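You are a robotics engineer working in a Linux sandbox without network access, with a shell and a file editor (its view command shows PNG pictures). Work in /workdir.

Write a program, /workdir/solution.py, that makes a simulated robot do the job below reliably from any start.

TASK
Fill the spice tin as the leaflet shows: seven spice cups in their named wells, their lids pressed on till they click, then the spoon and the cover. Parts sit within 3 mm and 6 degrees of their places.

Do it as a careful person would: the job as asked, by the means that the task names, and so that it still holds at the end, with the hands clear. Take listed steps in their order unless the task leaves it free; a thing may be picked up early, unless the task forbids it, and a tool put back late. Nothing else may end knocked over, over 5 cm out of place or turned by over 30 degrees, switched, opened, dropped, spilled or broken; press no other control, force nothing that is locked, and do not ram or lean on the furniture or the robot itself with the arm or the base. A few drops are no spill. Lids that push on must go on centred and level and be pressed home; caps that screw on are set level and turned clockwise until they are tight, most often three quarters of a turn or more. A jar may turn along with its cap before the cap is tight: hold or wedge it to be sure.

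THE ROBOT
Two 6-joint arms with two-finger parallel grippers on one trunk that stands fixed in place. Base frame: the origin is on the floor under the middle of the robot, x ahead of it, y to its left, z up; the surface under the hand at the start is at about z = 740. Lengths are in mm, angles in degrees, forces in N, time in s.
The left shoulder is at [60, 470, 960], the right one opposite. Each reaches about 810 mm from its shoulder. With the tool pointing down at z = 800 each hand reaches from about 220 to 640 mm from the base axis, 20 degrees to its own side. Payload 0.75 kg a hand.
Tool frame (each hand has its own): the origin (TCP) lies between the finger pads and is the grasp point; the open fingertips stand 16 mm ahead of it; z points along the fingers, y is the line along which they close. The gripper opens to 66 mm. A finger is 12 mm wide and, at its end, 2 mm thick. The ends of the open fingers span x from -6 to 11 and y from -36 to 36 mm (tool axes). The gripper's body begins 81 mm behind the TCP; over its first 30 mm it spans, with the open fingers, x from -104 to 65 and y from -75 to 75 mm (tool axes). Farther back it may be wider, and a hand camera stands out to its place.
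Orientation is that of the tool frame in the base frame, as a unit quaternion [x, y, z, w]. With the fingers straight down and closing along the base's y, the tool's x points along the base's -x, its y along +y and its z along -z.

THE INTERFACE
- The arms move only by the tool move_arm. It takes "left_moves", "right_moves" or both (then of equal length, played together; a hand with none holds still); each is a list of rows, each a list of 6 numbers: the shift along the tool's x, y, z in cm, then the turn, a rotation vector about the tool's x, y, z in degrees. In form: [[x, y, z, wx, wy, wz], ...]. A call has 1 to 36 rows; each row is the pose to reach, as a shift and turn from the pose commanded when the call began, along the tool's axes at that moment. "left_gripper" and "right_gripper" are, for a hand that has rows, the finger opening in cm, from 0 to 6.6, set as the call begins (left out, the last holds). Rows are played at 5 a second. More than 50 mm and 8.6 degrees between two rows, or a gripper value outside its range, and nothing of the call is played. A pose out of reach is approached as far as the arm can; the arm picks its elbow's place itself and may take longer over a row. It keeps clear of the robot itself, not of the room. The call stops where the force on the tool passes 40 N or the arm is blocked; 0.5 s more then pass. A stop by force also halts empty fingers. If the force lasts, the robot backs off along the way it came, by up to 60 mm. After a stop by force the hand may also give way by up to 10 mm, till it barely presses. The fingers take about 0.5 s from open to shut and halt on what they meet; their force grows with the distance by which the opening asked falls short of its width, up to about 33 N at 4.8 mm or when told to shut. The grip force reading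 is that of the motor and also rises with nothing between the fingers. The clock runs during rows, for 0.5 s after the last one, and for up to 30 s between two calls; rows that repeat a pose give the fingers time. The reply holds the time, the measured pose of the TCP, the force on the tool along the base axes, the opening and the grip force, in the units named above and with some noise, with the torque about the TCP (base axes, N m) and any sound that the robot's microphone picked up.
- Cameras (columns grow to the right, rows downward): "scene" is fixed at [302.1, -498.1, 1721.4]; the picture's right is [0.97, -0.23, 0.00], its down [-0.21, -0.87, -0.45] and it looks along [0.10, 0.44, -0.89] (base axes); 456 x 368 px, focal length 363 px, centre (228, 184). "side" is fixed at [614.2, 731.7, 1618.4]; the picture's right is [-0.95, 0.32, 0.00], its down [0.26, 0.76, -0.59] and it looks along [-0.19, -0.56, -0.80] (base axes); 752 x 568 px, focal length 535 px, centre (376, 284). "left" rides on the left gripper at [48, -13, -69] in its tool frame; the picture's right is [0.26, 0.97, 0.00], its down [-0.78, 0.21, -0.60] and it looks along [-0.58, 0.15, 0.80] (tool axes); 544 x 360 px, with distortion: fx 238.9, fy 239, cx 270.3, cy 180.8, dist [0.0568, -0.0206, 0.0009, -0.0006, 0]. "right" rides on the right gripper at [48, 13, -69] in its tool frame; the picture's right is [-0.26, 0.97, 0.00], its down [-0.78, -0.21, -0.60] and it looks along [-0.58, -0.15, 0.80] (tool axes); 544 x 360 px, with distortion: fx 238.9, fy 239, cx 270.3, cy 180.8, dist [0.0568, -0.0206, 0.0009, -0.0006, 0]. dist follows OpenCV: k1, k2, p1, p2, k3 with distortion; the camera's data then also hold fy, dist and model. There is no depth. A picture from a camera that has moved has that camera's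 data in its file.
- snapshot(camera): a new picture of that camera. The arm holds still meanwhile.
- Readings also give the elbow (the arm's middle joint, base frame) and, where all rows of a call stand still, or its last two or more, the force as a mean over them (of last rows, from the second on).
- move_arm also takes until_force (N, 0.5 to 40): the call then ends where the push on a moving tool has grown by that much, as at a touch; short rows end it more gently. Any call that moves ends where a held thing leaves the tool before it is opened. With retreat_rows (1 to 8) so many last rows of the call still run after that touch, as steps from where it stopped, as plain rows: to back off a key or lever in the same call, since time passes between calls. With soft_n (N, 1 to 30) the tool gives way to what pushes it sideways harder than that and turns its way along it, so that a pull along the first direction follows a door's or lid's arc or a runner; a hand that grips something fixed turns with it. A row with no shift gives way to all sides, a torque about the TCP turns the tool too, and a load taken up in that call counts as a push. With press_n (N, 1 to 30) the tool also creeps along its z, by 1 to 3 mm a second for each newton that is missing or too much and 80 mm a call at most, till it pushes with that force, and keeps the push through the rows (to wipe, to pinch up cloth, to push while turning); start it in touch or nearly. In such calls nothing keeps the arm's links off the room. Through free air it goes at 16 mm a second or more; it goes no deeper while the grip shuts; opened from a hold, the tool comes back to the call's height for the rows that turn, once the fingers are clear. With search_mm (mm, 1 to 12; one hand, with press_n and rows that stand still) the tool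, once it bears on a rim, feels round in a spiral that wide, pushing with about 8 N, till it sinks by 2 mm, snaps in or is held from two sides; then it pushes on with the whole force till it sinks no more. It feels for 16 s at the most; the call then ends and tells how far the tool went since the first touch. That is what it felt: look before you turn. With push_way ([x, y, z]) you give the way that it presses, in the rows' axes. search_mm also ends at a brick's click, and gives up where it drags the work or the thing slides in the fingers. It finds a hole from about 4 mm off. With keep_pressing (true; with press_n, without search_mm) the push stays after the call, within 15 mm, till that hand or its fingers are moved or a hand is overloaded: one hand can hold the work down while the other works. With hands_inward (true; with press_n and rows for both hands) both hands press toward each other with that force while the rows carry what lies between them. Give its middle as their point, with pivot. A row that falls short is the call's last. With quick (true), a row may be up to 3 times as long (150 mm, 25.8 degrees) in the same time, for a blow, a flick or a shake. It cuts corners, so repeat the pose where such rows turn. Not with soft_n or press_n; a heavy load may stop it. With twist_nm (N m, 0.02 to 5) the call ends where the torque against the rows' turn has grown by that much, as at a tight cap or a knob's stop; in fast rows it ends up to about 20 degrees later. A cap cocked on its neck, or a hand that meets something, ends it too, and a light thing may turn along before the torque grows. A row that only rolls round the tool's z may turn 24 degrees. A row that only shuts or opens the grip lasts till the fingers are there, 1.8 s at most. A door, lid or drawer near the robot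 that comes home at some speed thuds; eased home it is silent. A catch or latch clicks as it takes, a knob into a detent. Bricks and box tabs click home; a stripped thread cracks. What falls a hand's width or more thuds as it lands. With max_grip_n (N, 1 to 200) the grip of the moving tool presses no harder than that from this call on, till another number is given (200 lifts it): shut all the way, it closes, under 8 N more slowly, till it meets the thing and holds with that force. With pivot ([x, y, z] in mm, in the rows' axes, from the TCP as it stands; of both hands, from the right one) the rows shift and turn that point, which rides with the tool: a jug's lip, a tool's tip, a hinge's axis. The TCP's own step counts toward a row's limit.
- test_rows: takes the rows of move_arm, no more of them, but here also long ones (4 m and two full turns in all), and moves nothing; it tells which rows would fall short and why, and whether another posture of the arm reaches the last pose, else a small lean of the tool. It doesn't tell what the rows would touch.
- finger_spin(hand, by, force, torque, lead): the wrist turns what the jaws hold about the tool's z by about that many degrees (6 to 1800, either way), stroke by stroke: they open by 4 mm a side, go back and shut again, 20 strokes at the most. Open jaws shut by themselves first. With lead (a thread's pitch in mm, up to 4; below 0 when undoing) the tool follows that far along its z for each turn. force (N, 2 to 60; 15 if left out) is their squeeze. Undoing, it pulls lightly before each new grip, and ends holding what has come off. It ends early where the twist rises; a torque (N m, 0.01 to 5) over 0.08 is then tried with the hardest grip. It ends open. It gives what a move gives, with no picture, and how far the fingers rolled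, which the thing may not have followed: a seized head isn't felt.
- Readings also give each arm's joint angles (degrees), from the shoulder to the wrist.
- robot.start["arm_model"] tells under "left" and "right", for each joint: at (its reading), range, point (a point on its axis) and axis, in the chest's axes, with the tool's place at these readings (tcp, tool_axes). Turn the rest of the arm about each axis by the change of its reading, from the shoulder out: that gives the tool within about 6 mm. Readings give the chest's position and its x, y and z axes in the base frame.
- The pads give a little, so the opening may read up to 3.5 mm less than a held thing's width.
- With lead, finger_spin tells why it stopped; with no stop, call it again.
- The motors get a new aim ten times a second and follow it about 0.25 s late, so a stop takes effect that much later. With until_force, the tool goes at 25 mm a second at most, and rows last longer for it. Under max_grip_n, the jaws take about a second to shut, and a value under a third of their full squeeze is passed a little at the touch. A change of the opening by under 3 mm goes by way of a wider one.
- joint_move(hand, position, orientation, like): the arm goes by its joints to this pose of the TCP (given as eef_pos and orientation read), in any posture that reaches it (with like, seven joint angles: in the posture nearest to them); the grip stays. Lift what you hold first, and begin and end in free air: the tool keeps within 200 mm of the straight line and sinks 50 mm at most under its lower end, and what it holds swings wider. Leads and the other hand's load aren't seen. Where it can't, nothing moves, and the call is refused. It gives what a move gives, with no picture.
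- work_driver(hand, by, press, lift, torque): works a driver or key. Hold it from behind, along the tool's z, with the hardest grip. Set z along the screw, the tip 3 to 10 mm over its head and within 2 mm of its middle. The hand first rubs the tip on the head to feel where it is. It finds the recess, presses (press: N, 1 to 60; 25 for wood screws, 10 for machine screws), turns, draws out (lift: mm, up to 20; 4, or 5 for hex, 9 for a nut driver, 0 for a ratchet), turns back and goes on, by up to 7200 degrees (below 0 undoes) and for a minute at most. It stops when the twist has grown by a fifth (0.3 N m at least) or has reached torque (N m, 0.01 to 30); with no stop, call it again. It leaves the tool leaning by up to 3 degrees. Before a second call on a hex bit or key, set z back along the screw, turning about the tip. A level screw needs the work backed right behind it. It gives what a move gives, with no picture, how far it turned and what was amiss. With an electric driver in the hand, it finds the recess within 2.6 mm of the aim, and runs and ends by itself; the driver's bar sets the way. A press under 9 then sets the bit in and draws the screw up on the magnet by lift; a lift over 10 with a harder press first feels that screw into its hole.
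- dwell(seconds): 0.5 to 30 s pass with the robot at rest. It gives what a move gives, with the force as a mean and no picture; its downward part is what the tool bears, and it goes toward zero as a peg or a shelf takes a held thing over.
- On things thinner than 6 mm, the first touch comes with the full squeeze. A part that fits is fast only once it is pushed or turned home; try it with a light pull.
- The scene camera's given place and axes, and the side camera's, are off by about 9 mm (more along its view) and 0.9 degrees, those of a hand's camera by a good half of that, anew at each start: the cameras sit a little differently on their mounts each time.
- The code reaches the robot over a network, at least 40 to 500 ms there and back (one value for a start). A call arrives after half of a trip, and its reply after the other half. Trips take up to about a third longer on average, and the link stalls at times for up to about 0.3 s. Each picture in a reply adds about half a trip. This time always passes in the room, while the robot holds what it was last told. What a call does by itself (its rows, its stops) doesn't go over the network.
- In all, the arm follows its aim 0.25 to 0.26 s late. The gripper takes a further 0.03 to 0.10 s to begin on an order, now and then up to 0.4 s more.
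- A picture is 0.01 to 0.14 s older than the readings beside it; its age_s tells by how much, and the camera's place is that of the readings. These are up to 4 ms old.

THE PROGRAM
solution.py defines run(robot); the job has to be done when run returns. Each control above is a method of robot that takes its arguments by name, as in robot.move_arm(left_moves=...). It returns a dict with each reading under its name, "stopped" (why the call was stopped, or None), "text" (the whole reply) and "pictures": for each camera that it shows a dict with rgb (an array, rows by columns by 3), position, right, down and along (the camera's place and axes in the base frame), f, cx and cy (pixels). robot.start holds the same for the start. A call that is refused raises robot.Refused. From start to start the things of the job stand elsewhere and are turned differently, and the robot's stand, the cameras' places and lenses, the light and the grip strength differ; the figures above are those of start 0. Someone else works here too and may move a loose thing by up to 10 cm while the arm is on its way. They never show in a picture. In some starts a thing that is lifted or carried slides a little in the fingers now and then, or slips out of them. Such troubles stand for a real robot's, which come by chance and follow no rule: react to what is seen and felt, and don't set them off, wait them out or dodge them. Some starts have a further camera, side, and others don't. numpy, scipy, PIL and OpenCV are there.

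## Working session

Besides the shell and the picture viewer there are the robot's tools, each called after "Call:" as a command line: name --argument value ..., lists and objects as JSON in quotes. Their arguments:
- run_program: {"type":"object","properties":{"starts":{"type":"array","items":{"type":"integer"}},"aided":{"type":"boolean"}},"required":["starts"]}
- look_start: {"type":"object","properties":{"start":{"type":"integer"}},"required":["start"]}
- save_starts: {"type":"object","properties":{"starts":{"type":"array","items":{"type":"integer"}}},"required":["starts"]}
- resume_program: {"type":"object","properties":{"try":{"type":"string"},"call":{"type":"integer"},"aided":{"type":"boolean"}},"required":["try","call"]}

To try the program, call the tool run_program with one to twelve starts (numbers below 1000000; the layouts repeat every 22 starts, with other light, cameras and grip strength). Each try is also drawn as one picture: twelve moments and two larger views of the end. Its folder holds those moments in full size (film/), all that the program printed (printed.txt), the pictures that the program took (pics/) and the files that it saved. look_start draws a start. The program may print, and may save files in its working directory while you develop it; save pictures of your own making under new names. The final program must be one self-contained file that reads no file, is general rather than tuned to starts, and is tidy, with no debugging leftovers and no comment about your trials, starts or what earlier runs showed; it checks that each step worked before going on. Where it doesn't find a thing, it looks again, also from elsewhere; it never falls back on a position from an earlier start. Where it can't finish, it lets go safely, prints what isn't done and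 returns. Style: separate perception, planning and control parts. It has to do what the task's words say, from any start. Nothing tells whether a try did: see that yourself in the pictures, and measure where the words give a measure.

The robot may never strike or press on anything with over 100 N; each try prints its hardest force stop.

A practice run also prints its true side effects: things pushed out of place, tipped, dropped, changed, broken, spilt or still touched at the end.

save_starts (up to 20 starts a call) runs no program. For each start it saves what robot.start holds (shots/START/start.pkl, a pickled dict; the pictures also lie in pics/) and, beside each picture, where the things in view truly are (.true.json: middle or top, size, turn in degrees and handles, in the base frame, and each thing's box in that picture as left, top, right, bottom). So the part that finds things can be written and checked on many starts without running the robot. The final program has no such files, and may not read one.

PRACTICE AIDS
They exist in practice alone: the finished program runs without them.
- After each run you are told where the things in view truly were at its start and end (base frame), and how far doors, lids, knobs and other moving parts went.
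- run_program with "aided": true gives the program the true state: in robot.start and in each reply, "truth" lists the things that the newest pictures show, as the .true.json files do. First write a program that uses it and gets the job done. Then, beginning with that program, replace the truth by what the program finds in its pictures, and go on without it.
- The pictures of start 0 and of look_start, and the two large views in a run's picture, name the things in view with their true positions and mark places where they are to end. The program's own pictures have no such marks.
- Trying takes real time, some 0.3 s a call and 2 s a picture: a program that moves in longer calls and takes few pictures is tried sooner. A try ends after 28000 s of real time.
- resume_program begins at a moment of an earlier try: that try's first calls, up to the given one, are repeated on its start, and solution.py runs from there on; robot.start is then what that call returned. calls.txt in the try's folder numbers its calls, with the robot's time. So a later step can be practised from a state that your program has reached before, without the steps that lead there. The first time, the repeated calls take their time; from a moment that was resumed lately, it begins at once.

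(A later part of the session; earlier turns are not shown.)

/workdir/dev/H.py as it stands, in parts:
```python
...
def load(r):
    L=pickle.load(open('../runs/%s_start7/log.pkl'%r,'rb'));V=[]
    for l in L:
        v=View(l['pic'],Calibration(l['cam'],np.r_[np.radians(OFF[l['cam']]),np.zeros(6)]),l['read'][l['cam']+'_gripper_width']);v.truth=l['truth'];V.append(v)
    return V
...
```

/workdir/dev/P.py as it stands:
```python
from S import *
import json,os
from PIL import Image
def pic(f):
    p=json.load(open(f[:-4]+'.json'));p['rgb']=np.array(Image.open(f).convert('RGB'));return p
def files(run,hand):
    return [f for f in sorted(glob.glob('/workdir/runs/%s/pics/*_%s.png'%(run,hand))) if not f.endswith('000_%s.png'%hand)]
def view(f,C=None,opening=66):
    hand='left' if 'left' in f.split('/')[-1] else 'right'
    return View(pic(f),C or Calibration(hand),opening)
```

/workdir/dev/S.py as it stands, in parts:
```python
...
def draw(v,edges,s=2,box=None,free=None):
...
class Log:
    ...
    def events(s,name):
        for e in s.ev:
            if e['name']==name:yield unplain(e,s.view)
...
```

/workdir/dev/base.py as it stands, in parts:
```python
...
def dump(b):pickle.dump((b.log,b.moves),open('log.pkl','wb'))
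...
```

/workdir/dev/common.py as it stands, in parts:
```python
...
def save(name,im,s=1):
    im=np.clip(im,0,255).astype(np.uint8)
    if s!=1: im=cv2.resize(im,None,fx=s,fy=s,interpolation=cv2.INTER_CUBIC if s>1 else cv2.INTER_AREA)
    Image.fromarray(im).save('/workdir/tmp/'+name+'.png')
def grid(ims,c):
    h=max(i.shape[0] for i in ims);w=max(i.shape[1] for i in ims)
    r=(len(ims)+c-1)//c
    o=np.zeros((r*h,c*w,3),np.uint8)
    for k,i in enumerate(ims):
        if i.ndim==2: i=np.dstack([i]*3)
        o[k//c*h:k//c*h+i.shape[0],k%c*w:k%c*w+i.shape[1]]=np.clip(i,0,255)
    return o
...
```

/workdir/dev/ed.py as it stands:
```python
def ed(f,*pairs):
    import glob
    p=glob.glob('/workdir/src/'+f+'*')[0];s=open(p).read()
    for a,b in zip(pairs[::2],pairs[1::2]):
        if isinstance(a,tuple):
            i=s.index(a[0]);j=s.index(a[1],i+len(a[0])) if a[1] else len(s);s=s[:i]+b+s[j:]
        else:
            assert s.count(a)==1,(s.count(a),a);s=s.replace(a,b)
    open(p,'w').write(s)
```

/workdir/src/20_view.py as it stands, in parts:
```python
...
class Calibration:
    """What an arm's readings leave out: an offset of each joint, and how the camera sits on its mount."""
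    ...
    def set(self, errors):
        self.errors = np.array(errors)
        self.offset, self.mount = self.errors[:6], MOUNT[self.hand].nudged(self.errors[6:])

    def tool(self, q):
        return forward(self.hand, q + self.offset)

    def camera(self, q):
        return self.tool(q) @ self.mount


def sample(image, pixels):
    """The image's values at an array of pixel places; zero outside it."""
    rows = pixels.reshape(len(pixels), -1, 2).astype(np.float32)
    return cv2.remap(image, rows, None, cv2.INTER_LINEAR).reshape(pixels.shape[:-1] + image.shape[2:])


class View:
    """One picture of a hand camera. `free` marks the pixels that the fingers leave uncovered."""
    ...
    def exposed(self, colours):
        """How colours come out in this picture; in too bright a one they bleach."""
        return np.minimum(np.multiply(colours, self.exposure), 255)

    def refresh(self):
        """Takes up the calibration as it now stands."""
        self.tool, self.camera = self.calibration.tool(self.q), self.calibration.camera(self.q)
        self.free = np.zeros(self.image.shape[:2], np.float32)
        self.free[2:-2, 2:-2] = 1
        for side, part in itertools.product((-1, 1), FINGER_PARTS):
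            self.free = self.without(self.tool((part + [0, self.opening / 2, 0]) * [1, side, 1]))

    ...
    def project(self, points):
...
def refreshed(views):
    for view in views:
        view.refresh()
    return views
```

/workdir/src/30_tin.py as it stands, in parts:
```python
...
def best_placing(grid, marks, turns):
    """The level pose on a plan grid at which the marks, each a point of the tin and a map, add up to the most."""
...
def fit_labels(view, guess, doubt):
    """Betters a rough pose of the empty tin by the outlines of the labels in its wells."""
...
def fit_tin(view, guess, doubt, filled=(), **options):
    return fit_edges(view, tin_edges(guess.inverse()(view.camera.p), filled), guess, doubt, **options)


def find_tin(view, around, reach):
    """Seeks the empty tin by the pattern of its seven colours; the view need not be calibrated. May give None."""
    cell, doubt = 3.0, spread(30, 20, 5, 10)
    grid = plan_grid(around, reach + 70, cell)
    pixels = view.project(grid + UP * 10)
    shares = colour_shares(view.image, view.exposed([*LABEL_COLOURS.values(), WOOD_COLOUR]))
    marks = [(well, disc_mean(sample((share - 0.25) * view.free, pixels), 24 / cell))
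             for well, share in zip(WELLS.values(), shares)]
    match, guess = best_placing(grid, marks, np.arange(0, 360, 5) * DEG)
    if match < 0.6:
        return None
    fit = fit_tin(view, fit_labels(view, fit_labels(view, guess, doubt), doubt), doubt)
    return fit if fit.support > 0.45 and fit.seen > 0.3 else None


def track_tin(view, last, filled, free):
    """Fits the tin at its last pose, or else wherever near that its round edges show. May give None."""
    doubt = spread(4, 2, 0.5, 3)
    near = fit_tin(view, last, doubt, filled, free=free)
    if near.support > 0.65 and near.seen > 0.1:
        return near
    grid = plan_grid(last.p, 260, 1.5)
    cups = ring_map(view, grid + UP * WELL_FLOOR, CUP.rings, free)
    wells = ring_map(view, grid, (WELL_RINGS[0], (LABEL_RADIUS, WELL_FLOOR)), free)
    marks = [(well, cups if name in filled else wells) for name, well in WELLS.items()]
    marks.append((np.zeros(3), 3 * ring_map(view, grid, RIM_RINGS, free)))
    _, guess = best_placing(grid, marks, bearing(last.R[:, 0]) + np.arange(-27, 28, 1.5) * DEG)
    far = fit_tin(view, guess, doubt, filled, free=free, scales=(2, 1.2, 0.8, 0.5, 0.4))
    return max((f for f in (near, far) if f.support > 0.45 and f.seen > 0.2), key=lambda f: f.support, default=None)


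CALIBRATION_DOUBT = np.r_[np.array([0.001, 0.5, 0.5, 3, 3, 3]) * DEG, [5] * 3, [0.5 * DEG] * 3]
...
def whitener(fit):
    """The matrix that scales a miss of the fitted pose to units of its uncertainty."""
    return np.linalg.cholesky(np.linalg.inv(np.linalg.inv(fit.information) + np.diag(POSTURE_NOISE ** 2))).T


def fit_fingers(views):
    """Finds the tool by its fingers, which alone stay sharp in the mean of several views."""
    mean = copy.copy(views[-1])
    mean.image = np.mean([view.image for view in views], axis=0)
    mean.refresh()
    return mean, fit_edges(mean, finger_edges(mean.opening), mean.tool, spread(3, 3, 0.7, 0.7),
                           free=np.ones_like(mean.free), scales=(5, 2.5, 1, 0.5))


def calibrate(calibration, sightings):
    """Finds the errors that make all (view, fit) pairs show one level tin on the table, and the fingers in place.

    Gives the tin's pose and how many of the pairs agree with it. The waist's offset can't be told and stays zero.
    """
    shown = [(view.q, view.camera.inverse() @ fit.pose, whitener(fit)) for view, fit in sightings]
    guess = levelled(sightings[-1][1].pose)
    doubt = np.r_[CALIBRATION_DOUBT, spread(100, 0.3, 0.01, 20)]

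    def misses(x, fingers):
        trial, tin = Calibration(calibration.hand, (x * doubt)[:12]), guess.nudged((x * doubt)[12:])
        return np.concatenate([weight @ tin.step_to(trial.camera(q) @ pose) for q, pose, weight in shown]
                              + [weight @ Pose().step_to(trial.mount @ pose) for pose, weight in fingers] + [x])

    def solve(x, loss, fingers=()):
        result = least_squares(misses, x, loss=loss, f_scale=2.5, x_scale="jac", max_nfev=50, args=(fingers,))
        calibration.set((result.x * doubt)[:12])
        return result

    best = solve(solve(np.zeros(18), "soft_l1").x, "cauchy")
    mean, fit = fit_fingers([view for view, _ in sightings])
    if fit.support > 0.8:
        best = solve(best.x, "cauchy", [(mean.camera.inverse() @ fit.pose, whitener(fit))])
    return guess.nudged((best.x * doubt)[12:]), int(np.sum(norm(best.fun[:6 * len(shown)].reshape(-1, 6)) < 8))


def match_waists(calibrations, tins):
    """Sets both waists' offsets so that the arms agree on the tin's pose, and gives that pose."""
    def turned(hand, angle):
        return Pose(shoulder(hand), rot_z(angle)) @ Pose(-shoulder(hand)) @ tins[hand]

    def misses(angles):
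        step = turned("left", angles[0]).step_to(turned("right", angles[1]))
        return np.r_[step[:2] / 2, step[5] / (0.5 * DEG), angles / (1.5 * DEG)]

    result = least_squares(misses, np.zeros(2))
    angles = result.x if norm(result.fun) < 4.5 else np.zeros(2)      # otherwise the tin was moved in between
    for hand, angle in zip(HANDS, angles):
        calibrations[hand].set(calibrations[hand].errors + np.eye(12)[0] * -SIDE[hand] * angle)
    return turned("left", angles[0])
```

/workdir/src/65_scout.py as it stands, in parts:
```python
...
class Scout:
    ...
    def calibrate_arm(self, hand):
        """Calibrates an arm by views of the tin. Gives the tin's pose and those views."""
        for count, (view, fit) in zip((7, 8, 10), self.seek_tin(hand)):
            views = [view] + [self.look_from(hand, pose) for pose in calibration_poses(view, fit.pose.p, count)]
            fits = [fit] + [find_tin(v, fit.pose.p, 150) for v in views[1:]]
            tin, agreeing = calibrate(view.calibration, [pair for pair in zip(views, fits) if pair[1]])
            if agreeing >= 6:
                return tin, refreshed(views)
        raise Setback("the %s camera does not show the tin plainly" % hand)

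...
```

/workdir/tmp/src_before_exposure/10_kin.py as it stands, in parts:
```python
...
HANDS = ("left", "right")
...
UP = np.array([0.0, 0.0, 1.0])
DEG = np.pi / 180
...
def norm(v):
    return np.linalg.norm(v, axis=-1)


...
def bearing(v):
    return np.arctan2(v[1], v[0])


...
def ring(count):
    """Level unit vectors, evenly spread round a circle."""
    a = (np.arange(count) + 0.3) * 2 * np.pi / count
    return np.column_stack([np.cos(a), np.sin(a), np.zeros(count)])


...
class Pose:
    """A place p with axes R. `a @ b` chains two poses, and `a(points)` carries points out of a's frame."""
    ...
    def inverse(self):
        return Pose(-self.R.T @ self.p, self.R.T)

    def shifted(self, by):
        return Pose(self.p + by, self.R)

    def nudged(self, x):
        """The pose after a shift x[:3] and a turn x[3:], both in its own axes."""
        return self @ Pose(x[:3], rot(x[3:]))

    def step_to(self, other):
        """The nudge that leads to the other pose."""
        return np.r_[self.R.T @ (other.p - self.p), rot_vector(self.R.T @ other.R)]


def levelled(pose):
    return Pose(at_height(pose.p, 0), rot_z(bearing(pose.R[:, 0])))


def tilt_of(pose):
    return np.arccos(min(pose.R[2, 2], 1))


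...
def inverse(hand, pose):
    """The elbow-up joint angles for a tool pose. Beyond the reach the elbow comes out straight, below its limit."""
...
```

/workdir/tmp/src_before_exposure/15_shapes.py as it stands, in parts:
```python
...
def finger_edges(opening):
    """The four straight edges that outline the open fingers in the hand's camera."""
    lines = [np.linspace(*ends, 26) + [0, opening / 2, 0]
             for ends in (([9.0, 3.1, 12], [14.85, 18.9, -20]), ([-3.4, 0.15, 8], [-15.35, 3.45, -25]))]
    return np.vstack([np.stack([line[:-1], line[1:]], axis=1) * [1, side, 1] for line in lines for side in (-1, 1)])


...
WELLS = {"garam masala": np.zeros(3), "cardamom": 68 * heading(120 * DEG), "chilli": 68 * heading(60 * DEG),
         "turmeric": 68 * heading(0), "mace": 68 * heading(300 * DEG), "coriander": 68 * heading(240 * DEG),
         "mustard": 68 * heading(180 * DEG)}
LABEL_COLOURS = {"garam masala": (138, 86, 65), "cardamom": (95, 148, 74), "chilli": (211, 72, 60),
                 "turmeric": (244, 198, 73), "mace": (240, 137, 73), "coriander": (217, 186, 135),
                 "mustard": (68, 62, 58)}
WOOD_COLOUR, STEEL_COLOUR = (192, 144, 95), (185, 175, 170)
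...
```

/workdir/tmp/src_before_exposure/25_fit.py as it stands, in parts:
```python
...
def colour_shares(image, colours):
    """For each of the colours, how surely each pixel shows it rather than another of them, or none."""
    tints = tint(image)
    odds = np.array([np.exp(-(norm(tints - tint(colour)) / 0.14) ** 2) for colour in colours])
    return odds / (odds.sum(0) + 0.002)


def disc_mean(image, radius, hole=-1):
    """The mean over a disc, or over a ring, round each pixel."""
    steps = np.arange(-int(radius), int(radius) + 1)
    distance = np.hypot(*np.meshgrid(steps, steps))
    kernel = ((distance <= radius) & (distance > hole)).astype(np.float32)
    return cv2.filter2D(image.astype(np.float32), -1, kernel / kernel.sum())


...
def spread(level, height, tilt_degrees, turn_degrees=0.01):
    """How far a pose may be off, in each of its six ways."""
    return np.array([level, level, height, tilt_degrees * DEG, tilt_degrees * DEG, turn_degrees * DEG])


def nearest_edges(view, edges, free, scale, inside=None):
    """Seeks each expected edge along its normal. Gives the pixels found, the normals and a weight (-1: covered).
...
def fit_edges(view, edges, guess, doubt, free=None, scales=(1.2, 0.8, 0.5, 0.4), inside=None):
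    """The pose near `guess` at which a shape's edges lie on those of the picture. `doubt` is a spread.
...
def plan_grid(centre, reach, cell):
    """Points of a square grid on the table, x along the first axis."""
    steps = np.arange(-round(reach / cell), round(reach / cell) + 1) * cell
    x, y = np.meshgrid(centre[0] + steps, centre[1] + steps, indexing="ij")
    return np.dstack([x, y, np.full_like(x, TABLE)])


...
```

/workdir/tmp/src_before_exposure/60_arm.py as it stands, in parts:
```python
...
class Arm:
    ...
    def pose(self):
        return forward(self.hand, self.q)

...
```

View /workdir/tmp/a.png

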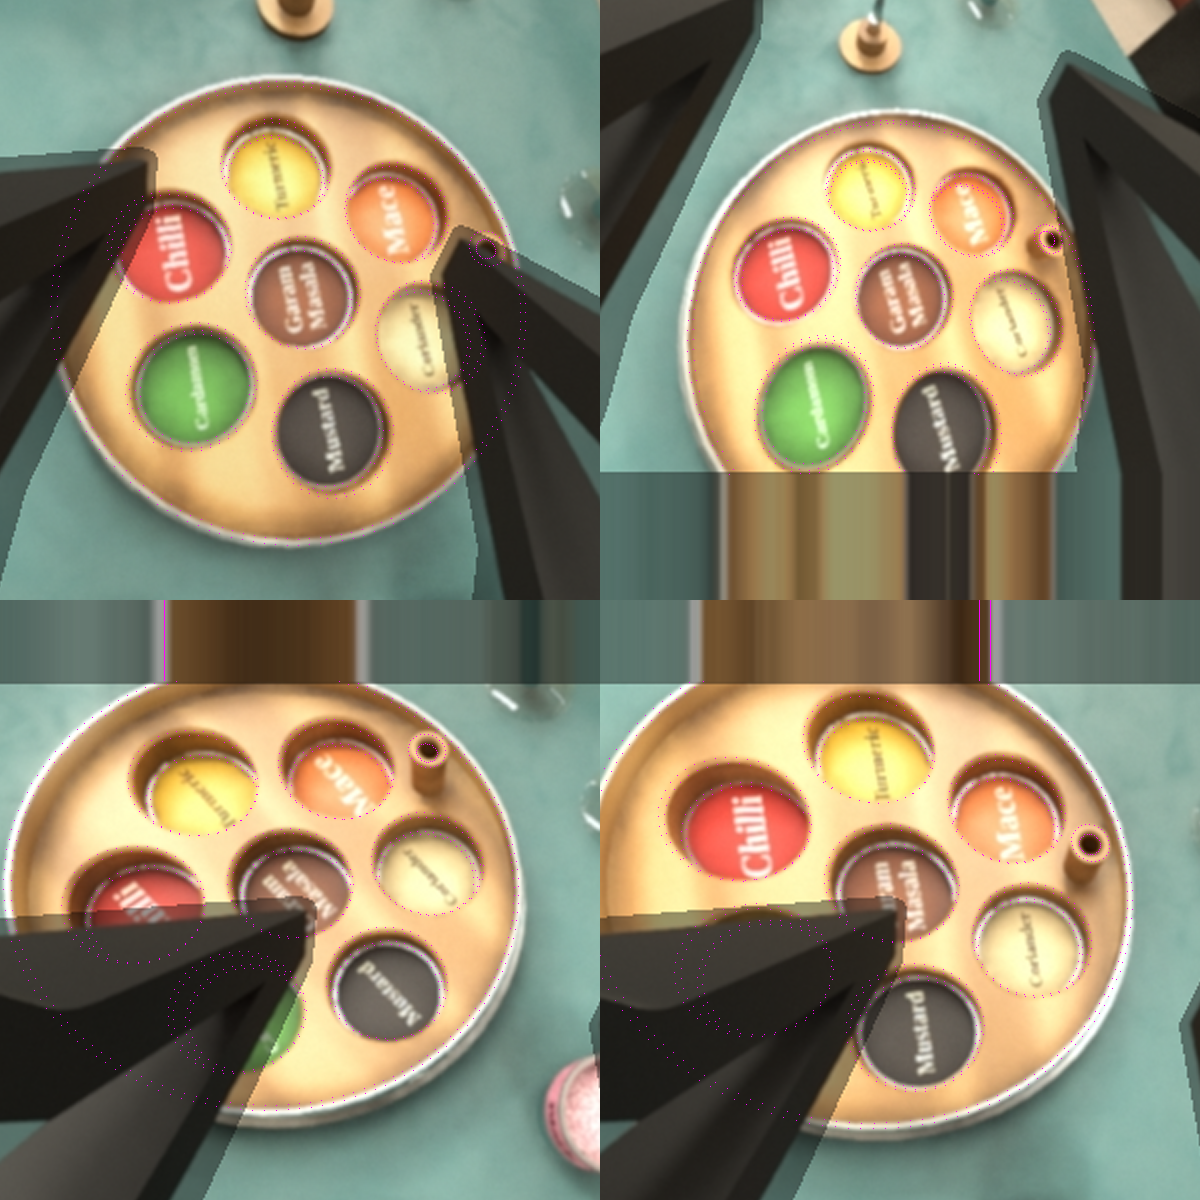

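```bash
cd /workdir/dev; cat >> P.py <<'E'
def distinct():
    seen=set()
    for f in sorted(glob.glob('/workdir/runs/*/ev.pkl'),reverse=True):
        run=f.split('/')[-2];n=run.split('start')[1]
        if n not in seen and run>='016':seen.add(n);yield run
def degrade(p,gain=1,blur=0,sheen=0):
    p=dict(p);im=p['rgb'].astype(np.float32)
    if sheen:im=(im**2.2+sheen**2.2)**(1/2.2)
    if blur:im=cv2.GaussianBlur(im**2.2,(0,0),blur)**(1/2.2)
    p['rgb']=np.clip(im*gain,0,254).round().astype(np.uint8);return p
def lview(L,i,C=None,**k):
    l=L.pics[i];p=dict(l['pic']);p['rgb']=cv2.imdecode(np.frombuffer(p['rgb'],np.uint8),1);v=View(degrade(p,**k) if k else p,C or L.C[l['hand']],l['opening']);v.truth=l['truth'];v.idx=i;v.hand=l['hand'];return v
def calsets(L):
    out=[];cur=None
    for e in L.ev:
        if e['name']=='find_tin':
            i=e['args'][0][1]
            if e['args'][2]==280:cur=[i];out.append(cur)
            else:cur.append(i)
    return [c for c in out if len(c)>3]
def tin_of(L):return next(L.events('take_stock'))['world'].tin
E
cat > t38.py <<'E'
from P import *
import sys
def guess_of(v,around):
    cell=3.;g = plan_grid(around, 150 + 70, cell)
    pixels, shares = v.project(g + UP * 10), colour_shares(v.image, v.exposed([*LABEL_COLOURS.values(), WOOD_COLOUR]))
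    marks = [(well, disc_mean(sample((share - 0.25) * v.free, pixels), 24 / cell)) for well, share in zip(WELLS.values(), shares)]
    return best_placing(g, marks, np.arange(0, 360, 5) * DEG)
D=[]
runs=list(distinct());print(len(runs))
for k,run in enumerate(runs[:26]):
    L=Log(run);tin=tin_of(L);real=run.split('start')[1] in('159','1007')
    for s in (calsets(L) if real else calsets(L)[k%2:k%2+1]):
        h=L.pics[s[0]]['hand'];e=np.median([L.view(i).exposure for i in s[:3]])
        kw={} if real else dict(gain=(1.65,1.3,1.45)[k%3]/e,blur=(0,1.1,.7)[k%3])
        for i in s[:8]:
            vc=lview(L,i);ref=fit_tin(vc,tin,spread(4,2,.5,3),scales=(2,1.2,.8,.5,.4));ref=fit_tin(vc,ref.pose,spread(4,2,.5,3))
            if ref.support<.5:continue
            v=lview(L,i,Calibration(h),**kw);m,g=guess_of(v,tin.p)
            l=dict(L.pics[i]['pic']);l['rgb']=v.image.astype(np.uint8)
            r=v.camera@vc.camera.inverse()@ref.pose
            D.append((run,i,h,l,m,(g.p,g.R),(r.p,r.R),ref.support))
pickle.dump(D,open('/workdir/tmp/tinset.pkl','wb'));print(len(D))
E
time python t38.py; cat > t39.py <<'E'
from P import *
D=pickle.load(open('/workdir/tmp/tinset.pkl','rb'));doubt=spread(30,20,5,10)
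def A(v,g):return fit_tin(v,fit_labels(v,fit_labels(v,g,doubt),doubt),doubt)
def again(v,f,sc=(2,1.2,.8,.5,.4)):return fit_tin(v,f.pose,doubt,scales=sc)
res={}
for run,i,h,l,m,g,r,sup in D:
    v=View(l,Calibration(h),66);g=Pose(*g);r=Pose(*r)
    a=A(v,g);b=again(v,a);c=again(v,b);d=fit_tin(v,g,doubt,scales=(4,3,2.5,2,2,1.5));d=again(v,d);e=again(v,fit_tin(v,fit_labels(v,g,spread(30,5,.3,10)),doubt,scales=(3,2.5,2,2,1.5)))
    F=dict(a=a,b=b,c=c,d=d,e=e,ref=fit_tin(v,r,doubt));best=lambda *f:max(f,key=lambda f:f.support);F.update(bd=best(b,d),be=best(b,e),bde=best(b,d,e))
    for k,f in F.items():
        s=r.step_to(f.pose);res.setdefault(k,[]).append((norm(s[:3]),norm(s[3:])/DEG,f.support,run.endswith(('159','1007')),m))
for k,x in res.items():
    x=np.array(x,float);ok=(x[:,1]<1.2)&(x[:,0]<2.5);R=x[:,3]>0
    print(k,'real %.2f synth %.2f'%(ok[R].mean(),ok[~R].mean()),'ang',np.percentile(x[:,1],[50,90]),'sup ok',np.percentile(x[ok,2],[1,10,50]),'bad',np.percentile(x[~ok,2],[50,90]))
print(np.percentile(x[:,4],[0,2,10,50]))
E
time python t39.py
```

```text
42
280
a real 0.69 synth 0.50 ang [0.58 5.39] sup ok [0.42 0.47 0.59] bad [0.47 0.57]
b real 0.85 synth 0.69 ang [0.3  2.14] sup ok [0.42 0.48 0.6 ] bad [0.5  0.58]
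c real 0.91 synth 0.77 ang [0.27 1.04] sup ok [0.42 0.48 0.6 ] bad [0.5  0.57]
d real 0.91 synth 0.76 ang [0.28 1.14] sup ok [0.43 0.48 0.6 ] bad [0.49 0.56]
e real 0.94 synth 0.79 ang [0.26 0.89] sup ok [0.43 0.47 0.6 ] bad [0.5  0.57]
ref real 1.00 synth 0.85 ang [0.24 0.74] sup ok [0.42 0.48 0.6 ] bad [0.5  0.57]
bd real 0.93 synth 0.80 ang [0.26 0.89] sup ok [0.43 0.48 0.6 ] bad [0.51 0.58]
be real 0.94 synth 0.81 ang [0.25 0.82] sup ok [0.43 0.48 0.6 ] bad [0.51 0.57]
bde real 0.94 synth 0.81 ang [0.25 0.83] sup ok [0.43 0.48 0.6 ] bad [0.51 0.57]
[0.53 0.9  1.37 2.2 ]
real	0m51.301s
user	0m47.857s
sys	0m1.911s

real	1m6.963s
user	1m6.972s
sys	0m0.128s
```

```bash
cd /workdir/dev; cat > t39.py <<'E'
from P import *
D=pickle.load(open('/workdir/tmp/tinset.pkl','rb'));doubt=spread(30,20,5,10)
def chain(v,p,*S):
    for s in S:f=fit_tin(v,p,doubt,scales=s);p=f.pose
    return f
res={};T={}
fine=(1.2,.8,.5,.4)
for run,i,h,l,m,g,r,sup in D:
    v=View(l,Calibration(h),66);g=Pose(*g);r=chain(v,Pose(*r),fine,fine).pose
    F=dict(d1=lambda:chain(v,g,(4,)*4,(2.5,)*4,(1.5,)*4,fine),d2=lambda:chain(v,g,(6,5,4,4),(3,)*4,(2,)*4,(1.5,)*3,fine),d3=lambda:chain(v,g,(3,)*5,(2,)*6,(1.3,)*4,fine),
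      e1=lambda:chain(v,fit_labels(v,g,spread(30,5,.3,10)),(3,2.5,2,2),(2,2,1.5,1.5),fine),e2=lambda:chain(v,fit_labels(v,g,doubt),(3,2.5,2,2),(2,2,1.5,1.5),fine))
    for k,f in F.items():
        t=time.time();f=f();T[k]=T.get(k,0)+time.time()-t
        s=r.step_to(f.pose);res.setdefault(k,[]).append((norm(s[:3]),norm(s[3:])/DEG,f.support,run.endswith(('159','1007')),m))
for k,x in res.items():
    x=np.array(x,float);ok=(x[:,1]<.5)&(x[:,0]<1);R=x[:,3]>0
    print(k,'%.0fms real %.3f synth %.3f'%(T[k]/len(D)*1e3,ok[R].mean(),ok[~R].mean()),'ang',np.percentile(x[:,1],[50,90,97]),'sup ok',np.percentile(x[ok,2],[0,1,10,50]))
E
time python t39.py
```

```text
d1 101ms real 0.943 synth 0.891 ang [0.01 0.41 2.2 ] sup ok [0.41 0.43 0.47 0.58]
d2 127ms real 0.943 synth 0.901 ang [0.01 0.24 2.09] sup ok [0.41 0.42 0.47 0.58]
d3 112ms real 0.920 synth 0.880 ang [ 0.01  0.8  10.15] sup ok [0.41 0.42 0.47 0.59]
e1 77ms real 0.955 synth 0.880 ang [0.01 0.4  2.02] sup ok [0.41 0.43 0.47 0.59]
e2 77ms real 0.955 synth 0.880 ang [0.01 0.42 2.31] sup ok [0.41 0.43 0.48 0.59]
real	2m32.538s
user	2m31.413s
sys	0m0.856s
```

```bash
cd /workdir/dev; python - <<'E'
from ed import ed
ed('30',('def fit_labels','def fit_tin'),'',
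'''    fit = fit_tin(view, fit_labels(view, fit_labels(view, guess, doubt), doubt), doubt)
    return fit if fit.support > 0.45 and fit.seen > 0.3 else None
''','''    for scales in ((6, 5, 4, 4), (3, 3, 3, 3), (2, 2, 2, 2), (1.5, 1.5, 1.5)):
        guess = fit_tin(view, guess, doubt, scales=scales).pose
    fit = fit_tin(view, guess, doubt)
    return fit if fit.support > 0.4 and fit.seen > 0.4 else None
''')
ed('25',('def nearest_edges','    pixels = view.project(edges)'),'''def nearest_edges(view, edges, free, scale):
    """Seeks each expected edge along its normal. Gives the pixels found, the normals and a weight (-1: covered)."""
''',('    if inside is None:','    before, peak, after'),'''    slope = 2 * norm(gaussian_filter1d(colours, 1.1, axis=1, order=1))
''','0.5, 0.4), inside=None):','0.5, 0.4)):',
'''    x, prior = np.zeros(6), np.diag(doubt ** -2.0)
''','''    x, prior, free = np.zeros(6), np.diag(doubt ** -2.0), view.free if free is None else free
''','''view.free if free is None else free,
                                               scale, inside)''','free, scale)')
E
cat > t40.py <<'E'
from P import *
import sys
part=int(sys.argv[1]);out=[]
for k,run in enumerate(distinct()):
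    if k%2!=part:continue
    L=Log(run);tin=tin_of(L);S=calsets(L);s0=[next(s for s in S if L.pics[s[0]]['hand']==h) for h in HANDS];o=[]
    for s in s0:
        h=L.pics[s[0]]['hand'];e=np.median([L.view(i).exposure for i in s[:3]])
        for kw in ({},dict(gain=(1.65,1.3,1.45)[k%3]/e,blur=(0,1.1,.7)[k%3] if not run.endswith('1007') else 0)):
            C=Calibration(h);V=[lview(L,i,C,**kw) for i in s];F=[find_tin(v,tin.p,150) for v in V]
            t,n=calibrate(C,[p for p in zip(V,F) if p[1]])
            d=C.mount.inverse()([0,0,10])-L.C[h].mount.inverse()([0,0,10]);o.append((n-len(s),norm(d)))
    print(run[9:],' '.join('%d/%.1f'%x for x in o),end=' | ',flush=True)
E
python t40.py 0 > ../tmp/o0 & python t40.py 1 > ../tmp/o1; wait; cat ../tmp/o0 ../tmp/o1
```

```text
159 -3/0.3 -3/0.3 0/0.5 -1/0.5 | 1074 0/0.0 -1/0.3 0/0.0 0/0.1 | 1056 0/1.7 -3/2.3 0/0.2 0/0.5 | 1008 0/0.0 0/0.1 0/0.1 0/0.2 | 3 0/0.1 0/0.4 0/0.1 -1/0.4 | 20 0/0.0 0/0.3 0/0.0 0/0.9 | 19 0/0.1 0/0.3 0/0.0 0/0.2 | 13 0/0.1 0/0.2 0/0.0 0/0.3 | 9 0/0.0 -1/0.4 -2/6.3 -2/7.8 | 6 -1/0.0 -1/0.0 0/0.0 0/0.2 | 12 0/0.2 0/0.3 0/0.0 0/0.4 | 0 0/0.0 -1/0.6 0/0.0 0/0.7 | 155 0/0.1 0/0.1 0/0.1 0/0.1 | 153 0/0.1 -3/0.2 0/0.0 -1/0.5 | 148 -1/0.1 -2/1.0 0/0.2 0/0.4 | 139 0/0.3 -4/0.2 0/0.0 0/0.2 | 127 0/0.1 0/0.4 0/0.2 0/0.5 | 123 0/0.1 -1/0.8 0/0.0 0/0.6 | 121 0/0.1 -1/0.2 0/0.0 0/0.2 | 5 0/0.0 -1/0.3 0/0.0 -3/0.4 | 18 0/0.0 0/0.9 0/0.0 0/0.8 | 1117 0/0.0 -1/0.5 0/0.0 0/0.6 | 1068 0/0.1 0/0.1 0/0.1 0/0.2 | 1023 0/0.1 -1/0.3 0/0.0 0/0.5 | 1007 -1/0.3 -1/0.4 0/0.4 0/0.4 | 21 0/0.1 -2/0.2 0/0.2 -1/0.5 | 14 0/0.0 -2/1.5 0/0.0 0/0.5 | 16 0/0.0 -1/0.3 0/0.0 0/0.3 | 1 0/0.0 -1/0.2 0/0.0 0/0.1 | 7 0/0.0 -2/0.2 0/0.1 0/0.3 | 4 0/0.2 -1/0.5 0/0.0 0/0.8 | 11 0/0.1 -1/0.1 0/0.0 0/0.1 | 157 0/0.1 0/0.2 0/0.3 0/0.3 | 154 0/0.0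 0/0.6 0/0.0 0/0.6 | 152 0/0.0 -1/0.4 0/0.1 0/0.0 | 147 0/0.3 0/0.1 0/0.2 0/0.3 | 129 0/0.2 -2/0.5 0/0.2 -5/0.9 | 124 -1/0.9 -2/2.2 0/0.0 0/0.1 | 122 0/0.3 0/0.8 0/0.1 0/0.4 | 8 0/0.1 0/0.8 0/0.1 0/0.6 | 2 0/0.0 0/0.0 0/0.0 0/0.1 | 10 0/0.1 0/0.4 0/0.0 -1/0.7 | 
```

```bash
cd /workdir/dev
cat > t41.py <<'E'
from P import *
for run in distinct():
    n=run.split('start')[1]
    if n not in('9','1056','124','159'):continue
    L=Log(run);tin=tin_of(L);S=calsets(L)
    for s in S:
        h=L.pics[s[0]]['hand'];C=Calibration(h);V=[lview(L,i,C) for i in s];F=[find_tin(v,tin.p,150) for v in V]
        P=[p for p in zip(V,F) if p[1]];t,k=calibrate(C,P);m,f=fit_fingers([v for v,_ in P])
        print(run,h,k,len(s),'fingers %.2f'%f.support,C.mount.inverse()([0,0,10]),L.C[h].mount.inverse()([0,0,10]),[round(f.support,2).item() if f else 0 for f in F])
E
python t41.py
```

```text
032_start159 right 8 8 fingers 1.00 [  5.3  -12.9   95.24] [  4.78 -12.83  95.3 ] [0.71, 0.71, 0.72, 0.68, 0.73, 0.74, 0.74, 0.8]
032_start159 left 5 8 fingers 1.00 [ 1.62 -7.75 91.96] [ 1.69 -7.62 91.71] [0.62, 0.63, 0.63, 0, 0, 0.65, 0, 0.64]
032_start159 right 8 8 fingers 1.00 [  4.84 -12.8   95.29] [  4.78 -12.83  95.3 ] [0.7, 0.7, 0.74, 0.72, 0.75, 0.68, 0.78, 0.7]
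032_start159 left 7 8 fingers 1.00 [ 1.72 -7.62 91.75] [ 1.69 -7.62 91.71] [0.62, 0.64, 0.54, 0.68, 0.65, 0.69, 0, 0.69]
032_start1056 right 8 8 fingers 1.00 [ 1.83 -8.47 88.2 ] [ 1.73 -8.48 88.03] [0.65, 0.6, 0.68, 0.64, 0.58, 0.64, 0.68, 0.63]
032_start1056 left 8 8 fingers 1.00 [-4.89 -9.86 95.46] [ -4.78 -10.7   96.91] [0.65, 0.73, 0.7, 0.71, 0.64, 0.7, 0.73, 0.61]
032_start1056 left 9 9 fingers 1.00 [ -4.71 -10.1   96.  ] [ -4.78 -10.7   96.91] [0.65, 0.67, 0.74, 0.69, 0.72, 0.62, 0.61, 0.63, 0.65]
022_start9 right 6 8 fingers 0.38 [  4.09 -11.58  90.62] [ 2.72 -6.49 94.1 ] [0, 0.55, 0.54, 0.57, 0.59, 0.65, 0.57, 0.58]
022_start9 left 8 8 fingers 1.00 [-4.66 -7.48 89.11] [-4.65 -7.48 89.11] [0.7, 0.71, 0.8, 0.82, 0.81, 0.81, 0.82, 0.73]
018_start124 right 8 8 fingers 1.00 [ -2.73 -10.59  89.07] [ -2.72 -10.58  89.07] [0.77, 0.81, 0.84, 0.81, 0.78, 0.76, 0.8, 0.77]
018_start124 left 7 8 fingers 1.00 [  0.56  -5.23 106.65] [  1.01  -5.51 105.94] [0.61, 0.63, 0.67, 0.73, 0.66, 0.61, 0.64, 0.64]
```

```bash
cd /workdir/dev; cat > t42.py <<'E'
from P import *
ims=[]
def dbg(v,around):
    cell=3.;doubt=spread(30,20,5,10);g = plan_grid(around, 150 + 70, cell)
    pixels, shares = v.project(g + UP * 10), colour_shares(v.image, v.exposed([*LABEL_COLOURS.values(), WOOD_COLOUR]))
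    marks = [(well, disc_mean(sample((share - 0.25) * v.free, pixels), 24 / cell)) for well, share in zip(WELLS.values(), shares)]
    m,g0=best_placing(g, marks, np.arange(0, 360, 5) * DEG);guess=g0
    for scales in ((6, 5, 4, 4), (3, 3, 3, 3), (2, 2, 2, 2), (1.5, 1.5, 1.5)):guess = fit_tin(v, guess, doubt, scales=scales).pose
    f=fit_tin(v,guess,doubt);print(v.idx,'e%.2f m%.2f'%(v.exposure,m),g0.p,round(bearing(g0.R[:,0])/DEG),f.pose.p,round(bearing(f.pose.R[:,0])/DEG),'t%.1f s%.2f/%.2f'%(tilt_of(f.pose)/DEG,f.support,f.seen));return f
for run,k in (('032_start159',1),('022_start9',0)):
    L=Log(run);tin=tin_of(L);s=calsets(L)[k];print(tin.p,bearing(tin.R[:,0])/DEG)
    h=L.pics[s[0]]['hand'];C=Calibration(h);V=[lview(L,i,C) for i in s];[dbg(v,tin.p) for v in V]
F=[find_tin(v,tin.p,150) for v in V];P=[p for p in zip(V,F) if p[1]];t,k=calibrate(C,P);m,f=fit_fingers([v for v,_ in P])
save('a',grid([draw(m,m.tool(finger_edges(m.opening)),2)[100:600,200:900],draw(m,f.pose(finger_edges(m.opening)),2)[100:600,200:900]],2))
E
python t42.py
```

```text
[573.53   9.56 740.  ] -178.20310835761987
14 e1.62 m0.88 [561.53  15.56 740.  ] -175 [563.09  11.73 733.92] -178 t2.0 s0.62/0.73
15 e1.46 m1.54 [564.53  15.56 740.  ] -175 [564.98  13.3  738.05] -177 t1.9 s0.63/0.85
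16 e1.69 m1.27 [564.53   9.56 740.  ] -175 [566.39  10.36 738.48] -178 t2.0 s0.63/0.76
17 e1.62 m0.69 [645.53  75.56 740.  ] 85 [629.82  84.29 758.71] 89 t4.6 s0.25/0.54
18 e1.63 m1.05 [666.53  72.56 740.  ] 65 [661.96  73.38 742.68] 65 t1.6 s0.35/0.34
19 e1.41 m3.05 [567.53  15.56 740.  ] 180 [565.48  13.41 743.98] -179 t2.0 s0.65/0.89
20 e1.77 m0.74 [702.53  45.56 740.  ] 30 [663.59  43.48 794.9 ] 19 t17.4 s0.18/0.14
21 e1.61 m2.51 [564.53  21.56 740.  ] 180 [566.87  20.76 738.2 ] -177 t1.5 s0.64/0.90
[613.   144.95 740.  ] -87.53416426365534
0 e0.85 m1.23 [616.   138.95 740.  ] -85 [621.9  138.86 754.87] -92 t18.8 s0.40/0.33
1 e1.12 m2.50 [610.   129.95 740.  ] -85 [615.73 139.88 724.5 ] -87 t4.5 s0.55/0.87
2 e1.10 m2.28 [607.   123.95 740.  ] -85 [614.62 135.2  721.64] -87 t4.7 s0.54/0.92
3 e0.96 m2.26 [601.   126.95 740.  ] -85 [608.63 137.58 722.5 ] -87 t5.1 s0.57/0.92
4 e0.79 m2.42 [610.   138.95 740.  ] -85 [612.95 143.53 727.94] -87 t4.4 s0.59/0.93
5 e0.96 m2.28 [607.   138.95 740.  ] -85 [609.02 145.75 727.8 ] -87 t4.3 s0.65/0.87
6 e0.75 m1.60 [613.   117.95 740.  ] -90 [613.28 138.04 710.88] -88 t5.1 s0.57/0.96
7 e0.98 m1.58 [604.   114.95 740.  ] -90 [610.04 136.14 710.18] -88 t5.4 s0.58/0.91
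```

View /workdir/tmp/a.png

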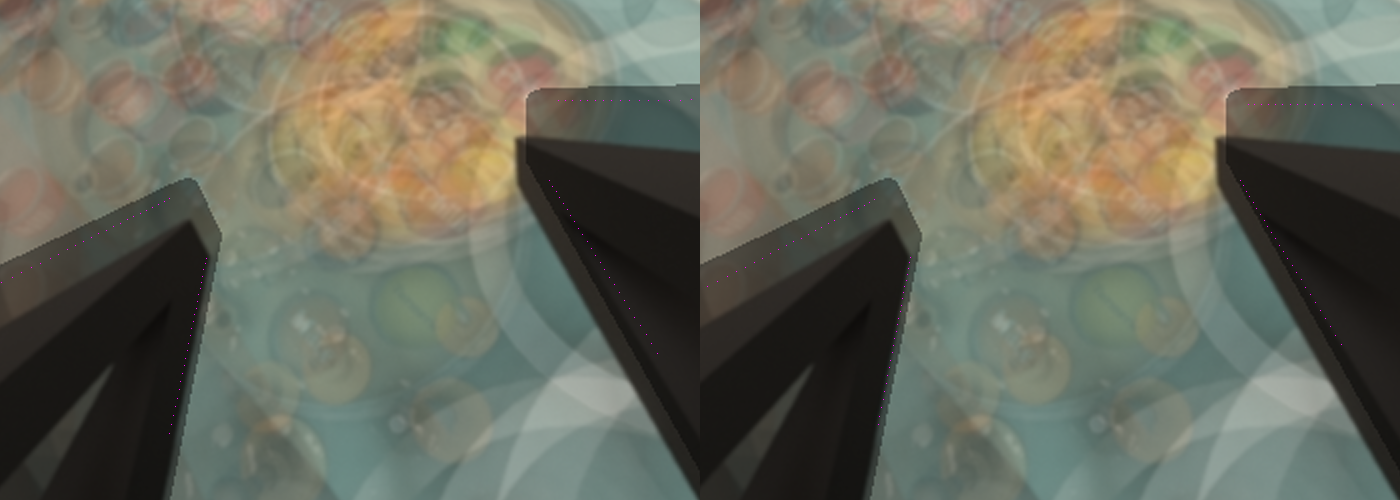

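```bash
cd /workdir/dev; python - <<'E'
from ed import ed
ed('30','scales=(5, 2.5, 1, 0.5))','scales=(14, 10, 5, 5, 2.5, 1, 0.5))',
'''    if fit.support > 0.8:
        best = solve(best.x, "cauchy", [(mean.camera.inverse() @ fit.pose, whitener(fit))])
    return guess.nudged((best.x * doubt)[12:]), int(np.sum(norm(best.fun[:6 * len(shown)].reshape(-1, 6)) < 8))
''','''    if fit.support < 0.8:
        return guess, 0
    best = solve(best.x, "cauchy", [(mean.camera.inverse() @ fit.pose, whitener(fit))])
    return guess.nudged((best.x * doubt)[12:]), int(np.sum(norm(best.fun[:6 * len(shown)].reshape(-1, 6)) < 8))
''','WOOD_COLOUR]))','WOOD_COLOUR, PAPER_COLOUR]))')
ed('15','WOOD_COLOUR, STEEL_COLOUR = (192, 144, 95), (185, 175, 170)','WOOD_COLOUR, STEEL_COLOUR, PAPER_COLOUR = (192, 144, 95), (185, 175, 170), (225, 225, 220)')
E
python t42.py | head -8; python t40.py 0 > ../tmp/o0 & python t40.py 1 > ../tmp/o1; wait; cat ../tmp/o0 ../tmp/o1
```

```text
[573.53   9.56 740.  ] -178.20310835761987
14 e1.62 m0.88 [561.53  15.56 740.  ] -175 [563.09  11.73 733.92] -178 t2.0 s0.62/0.73
15 e1.46 m1.54 [564.53  15.56 740.  ] -175 [564.98  13.3  738.05] -177 t1.9 s0.63/0.85
16 e1.69 m1.27 [564.53   9.56 740.  ] -175 [566.39  10.36 738.48] -178 t2.0 s0.63/0.76
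17 e1.62 m0.69 [645.53  75.56 740.  ] 85 [629.82  84.29 758.71] 89 t4.6 s0.25/0.54
18 e1.63 m1.05 [666.53  72.56 740.  ] 65 [661.96  73.38 742.68] 65 t1.6 s0.35/0.34
19 e1.41 m3.05 [567.53  15.56 740.  ] 180 [565.48  13.41 743.98] -179 t2.0 s0.65/0.89
20 e1.77 m0.74 [702.53  45.56 740.  ] 30 [663.59  43.48 794.9 ] 19 t17.4 s0.18/0.14
159 -3/0.4 -4/0.2 0/0.5 -2/0.5 | 1074 0/0.0 -1/0.3 0/0.0 0/0.1 | 1056 0/1.7 -3/2.0 0/0.2 0/0.5 | 1008 0/0.0 -1/0.2 0/0.1 0/0.2 | 3 0/0.1 0/0.4 0/0.1 -2/0.4 | 20 0/0.0 0/0.2 0/0.0 0/0.9 | 19 0/0.1 -1/0.2 0/0.0 0/0.2 | 13 0/0.1 0/0.2 0/0.0 0/0.3 | 9 0/0.0 -1/0.4 -2/3.4 -2/5.8 | 6 -1/0.0 -1/0.0 0/0.0 0/0.2 | 12 0/0.2 0/0.3 0/0.0 0/0.4 | 0 0/0.0 -1/0.6 0/0.0 0/0.7 | 155 0/0.1 -2/0.0 0/0.1 -1/0.2 | 153 0/0.1 -3/0.2 0/0.0 -1/0.5 | 148 -2/0.3 -3/0.9 0/0.2 0/0.4 | 139 -8/0.8 -4/0.2 0/0.0 0/0.2 | 127 0/0.1 -1/0.4 0/0.2 -2/0.7 | 123 0/0.1 -1/0.8 0/0.0 0/0.6 | 121 0/0.1 -1/0.2 0/0.0 0/0.2 | 5 0/0.0 -1/0.3 0/0.0 -3/0.5 | 18 0/0.0 0/0.9 0/0.0 0/0.8 | 1117 -1/0.1 -1/0.5 0/0.0 0/0.6 | 1068 0/0.1 0/0.1 0/0.1 0/0.2 | 1023 0/0.1 -1/0.3 0/0.0 0/0.5 | 1007 -1/0.3 -1/0.4 -8/1.8 -8/1.8 | 21 0/0.1 -2/0.2 0/0.2 -1/0.5 | 14 0/0.0 -2/1.5 0/0.0 0/0.5 | 16 0/0.0 -1/0.3 0/0.0 0/0.3 | 1 0/0.0 -1/0.2 0/0.0 0/0.1 | 7 0/0.1 -2/0.3 0/0.1 0/0.3 | 4 0/0.2 -1/0.5 0/0.0 0/0.8 | 11 0/0.1 -1/0.1 0/0.0 0/0.1 | 157 0/0.1 -1/0.3 0/0.3 0/0.3 | 154 0/0.0 0/0.6 0/0.0 0/0.6 | 152 -8/0.4 -8/0.8 0/0.1 0/0.0 | 147 0/0.3 -2/0.4 0/0.2 0/0.3 | 129 0/0.2 -2/0.5 0/0.2 -5/0.9 | 124 -1/0.9 -2/2.2 0/0.0 0/0.1 | 122 0/0.3 0/0.8 -8/1.1 -8/2.0 | 8 0/0.1 0/0.8 0/0.1 0/0.6 | 2 0/0.0 0/0.0 0/0.0 0/0.1 | 10 0/0.1 0/0.4 0/0.0 -1/0.7 | 
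```

```bash
cd /workdir/dev; python - <<'E'
from ed import ed
ed('15','WOOD_COLOUR, STEEL_COLOUR, PAPER_COLOUR = (192, 144, 95), (185, 175, 170), (225, 225, 220)','WOOD_COLOUR, STEEL_COLOUR = (192, 144, 95), (185, 175, 170)')
ed('30',('def find_tin(','def track_tin'),'''def home_in(view, guess, scales):
    """Fits the empty tin from a rough pose, seeking its edges at ever finer scales. May give None."""
    doubt = spread(30, 20, 5, 10)
    for scale in scales:
        guess = fit_tin(view, guess, doubt, scales=[scale] * 4).pose
    fit = fit_tin(view, guess, doubt)
    return fit if fit.support > 0.4 and fit.seen > 0.4 else None


def find_tin(view, around, reach):
    """Seeks the empty tin by the pattern of its seven colours; the view need not be calibrated. May give None."""
    cell = 3.0
    grid = plan_grid(around, reach + 70, cell)
    shares = colour_shares(view.image, view.exposed([*LABEL_COLOURS.values(), WOOD_COLOUR]))
    marks = [(well, disc_mean(sample((share - 0.25) * view.free, view.project(grid + UP * 10)), 24 / cell))
             for well, share in zip(WELLS.values(), shares)]
    match, guess = best_placing(grid, marks, np.arange(0, 360, 5) * DEG)
    return home_in(view, guess, (5, 3, 2, 1.5)) if match > 0.5 else None


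''',('def fit_fingers','def match_waists'),'''def fit_fingers(views):
    """Finds the tool by its fingers, which alone stay sharp in the mean of several views."""
    mean = copy.copy(views[-1])
    mean.image = np.mean([view.image for view in views], axis=0)
    mean.refresh()
    fits = [fit_edges(mean, finger_edges(mean.opening), mean.tool.shifted(mean.camera.R @ shift), spread(3, 3, 0.7, 0.7),
                      np.ones_like(mean.free), (5, 5, 2.5, 1, 0.5)) for shift in (np.zeros(3), *ring(6) * 6)]
    return mean, max(fits, key=lambda fit: fit.support)


def calibrate(views, fits):
    """Finds the errors that make an arm's views show one level tin on the table, and the fingers in place.

    Starts from first fits of the tin, of which some may be None. Gives the tin's pose and how many of the views agree
    with it. The waist's offset can't be told and stays zero.
    """
    calibration, guess = views[0].calibration, levelled([fit for fit in fits if fit][-1].pose)
    doubt = np.r_[CALIBRATION_DOUBT, spread(100, 0.3, 0.01, 20)]

    def as_seen(pairs):
        return [(view.q, view.camera.inverse() @ fit.pose, whitener(fit)) for view, fit in pairs if fit]

    def misses(x, tins, tools):
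        trial, tin = Calibration(calibration.hand, (x * doubt)[:12]), guess.nudged((x * doubt)[12:])
        return np.concatenate([weight @ tin.step_to(trial.camera(q) @ pose) for q, pose, weight in tins]
                              + [weight @ Pose().step_to(trial.mount @ pose) for _, pose, weight in tools] + [x])

    def solve(tins, tools):
        x = np.zeros(18)
        for loss in ("soft_l1", "cauchy"):
            x = least_squares(misses, x, loss=loss, f_scale=2.5, x_scale="jac", max_nfev=50, args=(tins, tools)).x
        calibration.set((x * doubt)[:12])
        agreeing = norm(misses(x, tins, []).reshape(-1, 6)[:len(tins)]) < 8
        return guess.nudged((x * doubt)[12:]), agreeing.sum()

    rough, _ = solve(as_seen(zip(views, fits)), [])
    mean, fingers = fit_fingers(views)
    if fingers.support < 0.8:
        return rough, 0
    return solve(as_seen((view, home_in(view, rough, (2,))) for view in refreshed(views)), as_seen([(mean, fingers)]))


''')
ed('65','''            fits = [fit] + [find_tin(v, fit.pose.p, 150) for v in views[1:]]
            tin, agreeing = calibrate(view.calibration, [pair for pair in zip(views, fits) if pair[1]])
''','''            tin, agreeing = calibrate(views, [fit] + [find_tin(v, fit.pose.p, 150) for v in views[1:]])
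''')
E
sed -i 's/calibrate(C,\[p for p in zip(V,F) if p\[1\]\])/calibrate(V,F)/' t40.py; time (python t40.py 0 > ../tmp/o0 & python t40.py 1 > ../tmp/o1; wait); cat ../tmp/o0 ../tmp/o1
```

```text
159 0/0.6 0/0.6 0/0.5 0/0.5 | 1074 0/0.0 -1/0.3 0/0.0 0/0.2 | 1056 0/1.7 -3/2.3 0/0.2 0/0.5 | 1008 0/0.0 0/0.1 0/0.1 0/0.2 | 3 0/0.1 0/0.3 0/0.2 -1/0.3 | 20 0/0.0 -1/0.7 0/0.0 0/0.9 | 19 0/0.1 0/0.2 0/0.0 0/0.2 | 13 0/0.1 0/0.2 0/0.0 0/0.3 | 9 0/0.0 0/0.3 -1/0.1 -2/0.4 | 6 -1/0.0 -1/0.0 0/0.0 0/0.2 | 12 0/0.2 0/0.3 0/0.0 0/0.5 | 0 0/0.0 0/0.4 0/0.0 0/0.7 | 155 0/0.1 0/0.1 0/0.0 0/0.1 | 153 0/0.1 -2/0.3 0/0.0 -1/0.5 | 148 0/0.0 -3/1.2 0/0.2 0/0.5 | 139 0/0.2 -3/0.1 0/0.0 0/0.2 | 127 0/0.1 0/0.4 0/0.2 0/0.6 | 123 0/0.2 0/0.4 0/0.0 0/0.6 | 121 0/0.1 -1/0.2 0/0.0 0/0.2 | 5 0/0.0 0/0.2 0/0.0 0/0.4 | 18 0/0.0 0/0.9 0/0.0 0/0.8 | 1117 0/0.0 0/0.7 0/0.0 0/0.6 | 1068 0/0.1 0/0.1 0/0.1 0/0.2 | 1023 0/0.1 0/0.4 0/0.0 -2/0.5 | 1007 0/0.7 0/0.8 0/0.4 0/0.4 | 21 0/0.1 -2/0.2 0/0.1 0/0.4 | 14 0/0.1 -2/1.5 0/0.0 0/0.4 | 16 0/0.0 -1/0.2 0/0.0 0/0.3 | 1 0/0.0 -1/0.3 0/0.0 0/0.1 | 7 0/0.0 -1/0.3 0/0.1 0/0.4 | 4 0/0.2 -1/0.2 0/0.0 0/0.8 | 11 0/0.1 -1/0.2 0/0.0 0/0.1 | 157 0/0.1 0/0.2 0/0.3 0/0.3 | 154 0/0.0 0/0.6 0/0.0 0/0.6 | 152 0/0.1 -1/0.3 0/0.1 0/0.1 | 147 0/0.3 0/0.1 0/0.2 0/0.3 | 129 0/0.2 -1/0.4 0/0.2 -1/0.5 | 124 -1/0.5 -3/0.7 0/0.0 0/0.1 | 122 0/0.2 0/0.8 0/0.1 0/0.3 | 8 0/0.2 0/0.8 0/0.1 0/0.6 | 2 0/0.0 0/0.2 0/0.0 0/0.1 | 10 0/0.1 0/0.3 0/0.1 -1/0.8 | 
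real	3m52.947s
user	7m37.126s
sys	0m1.115s
```

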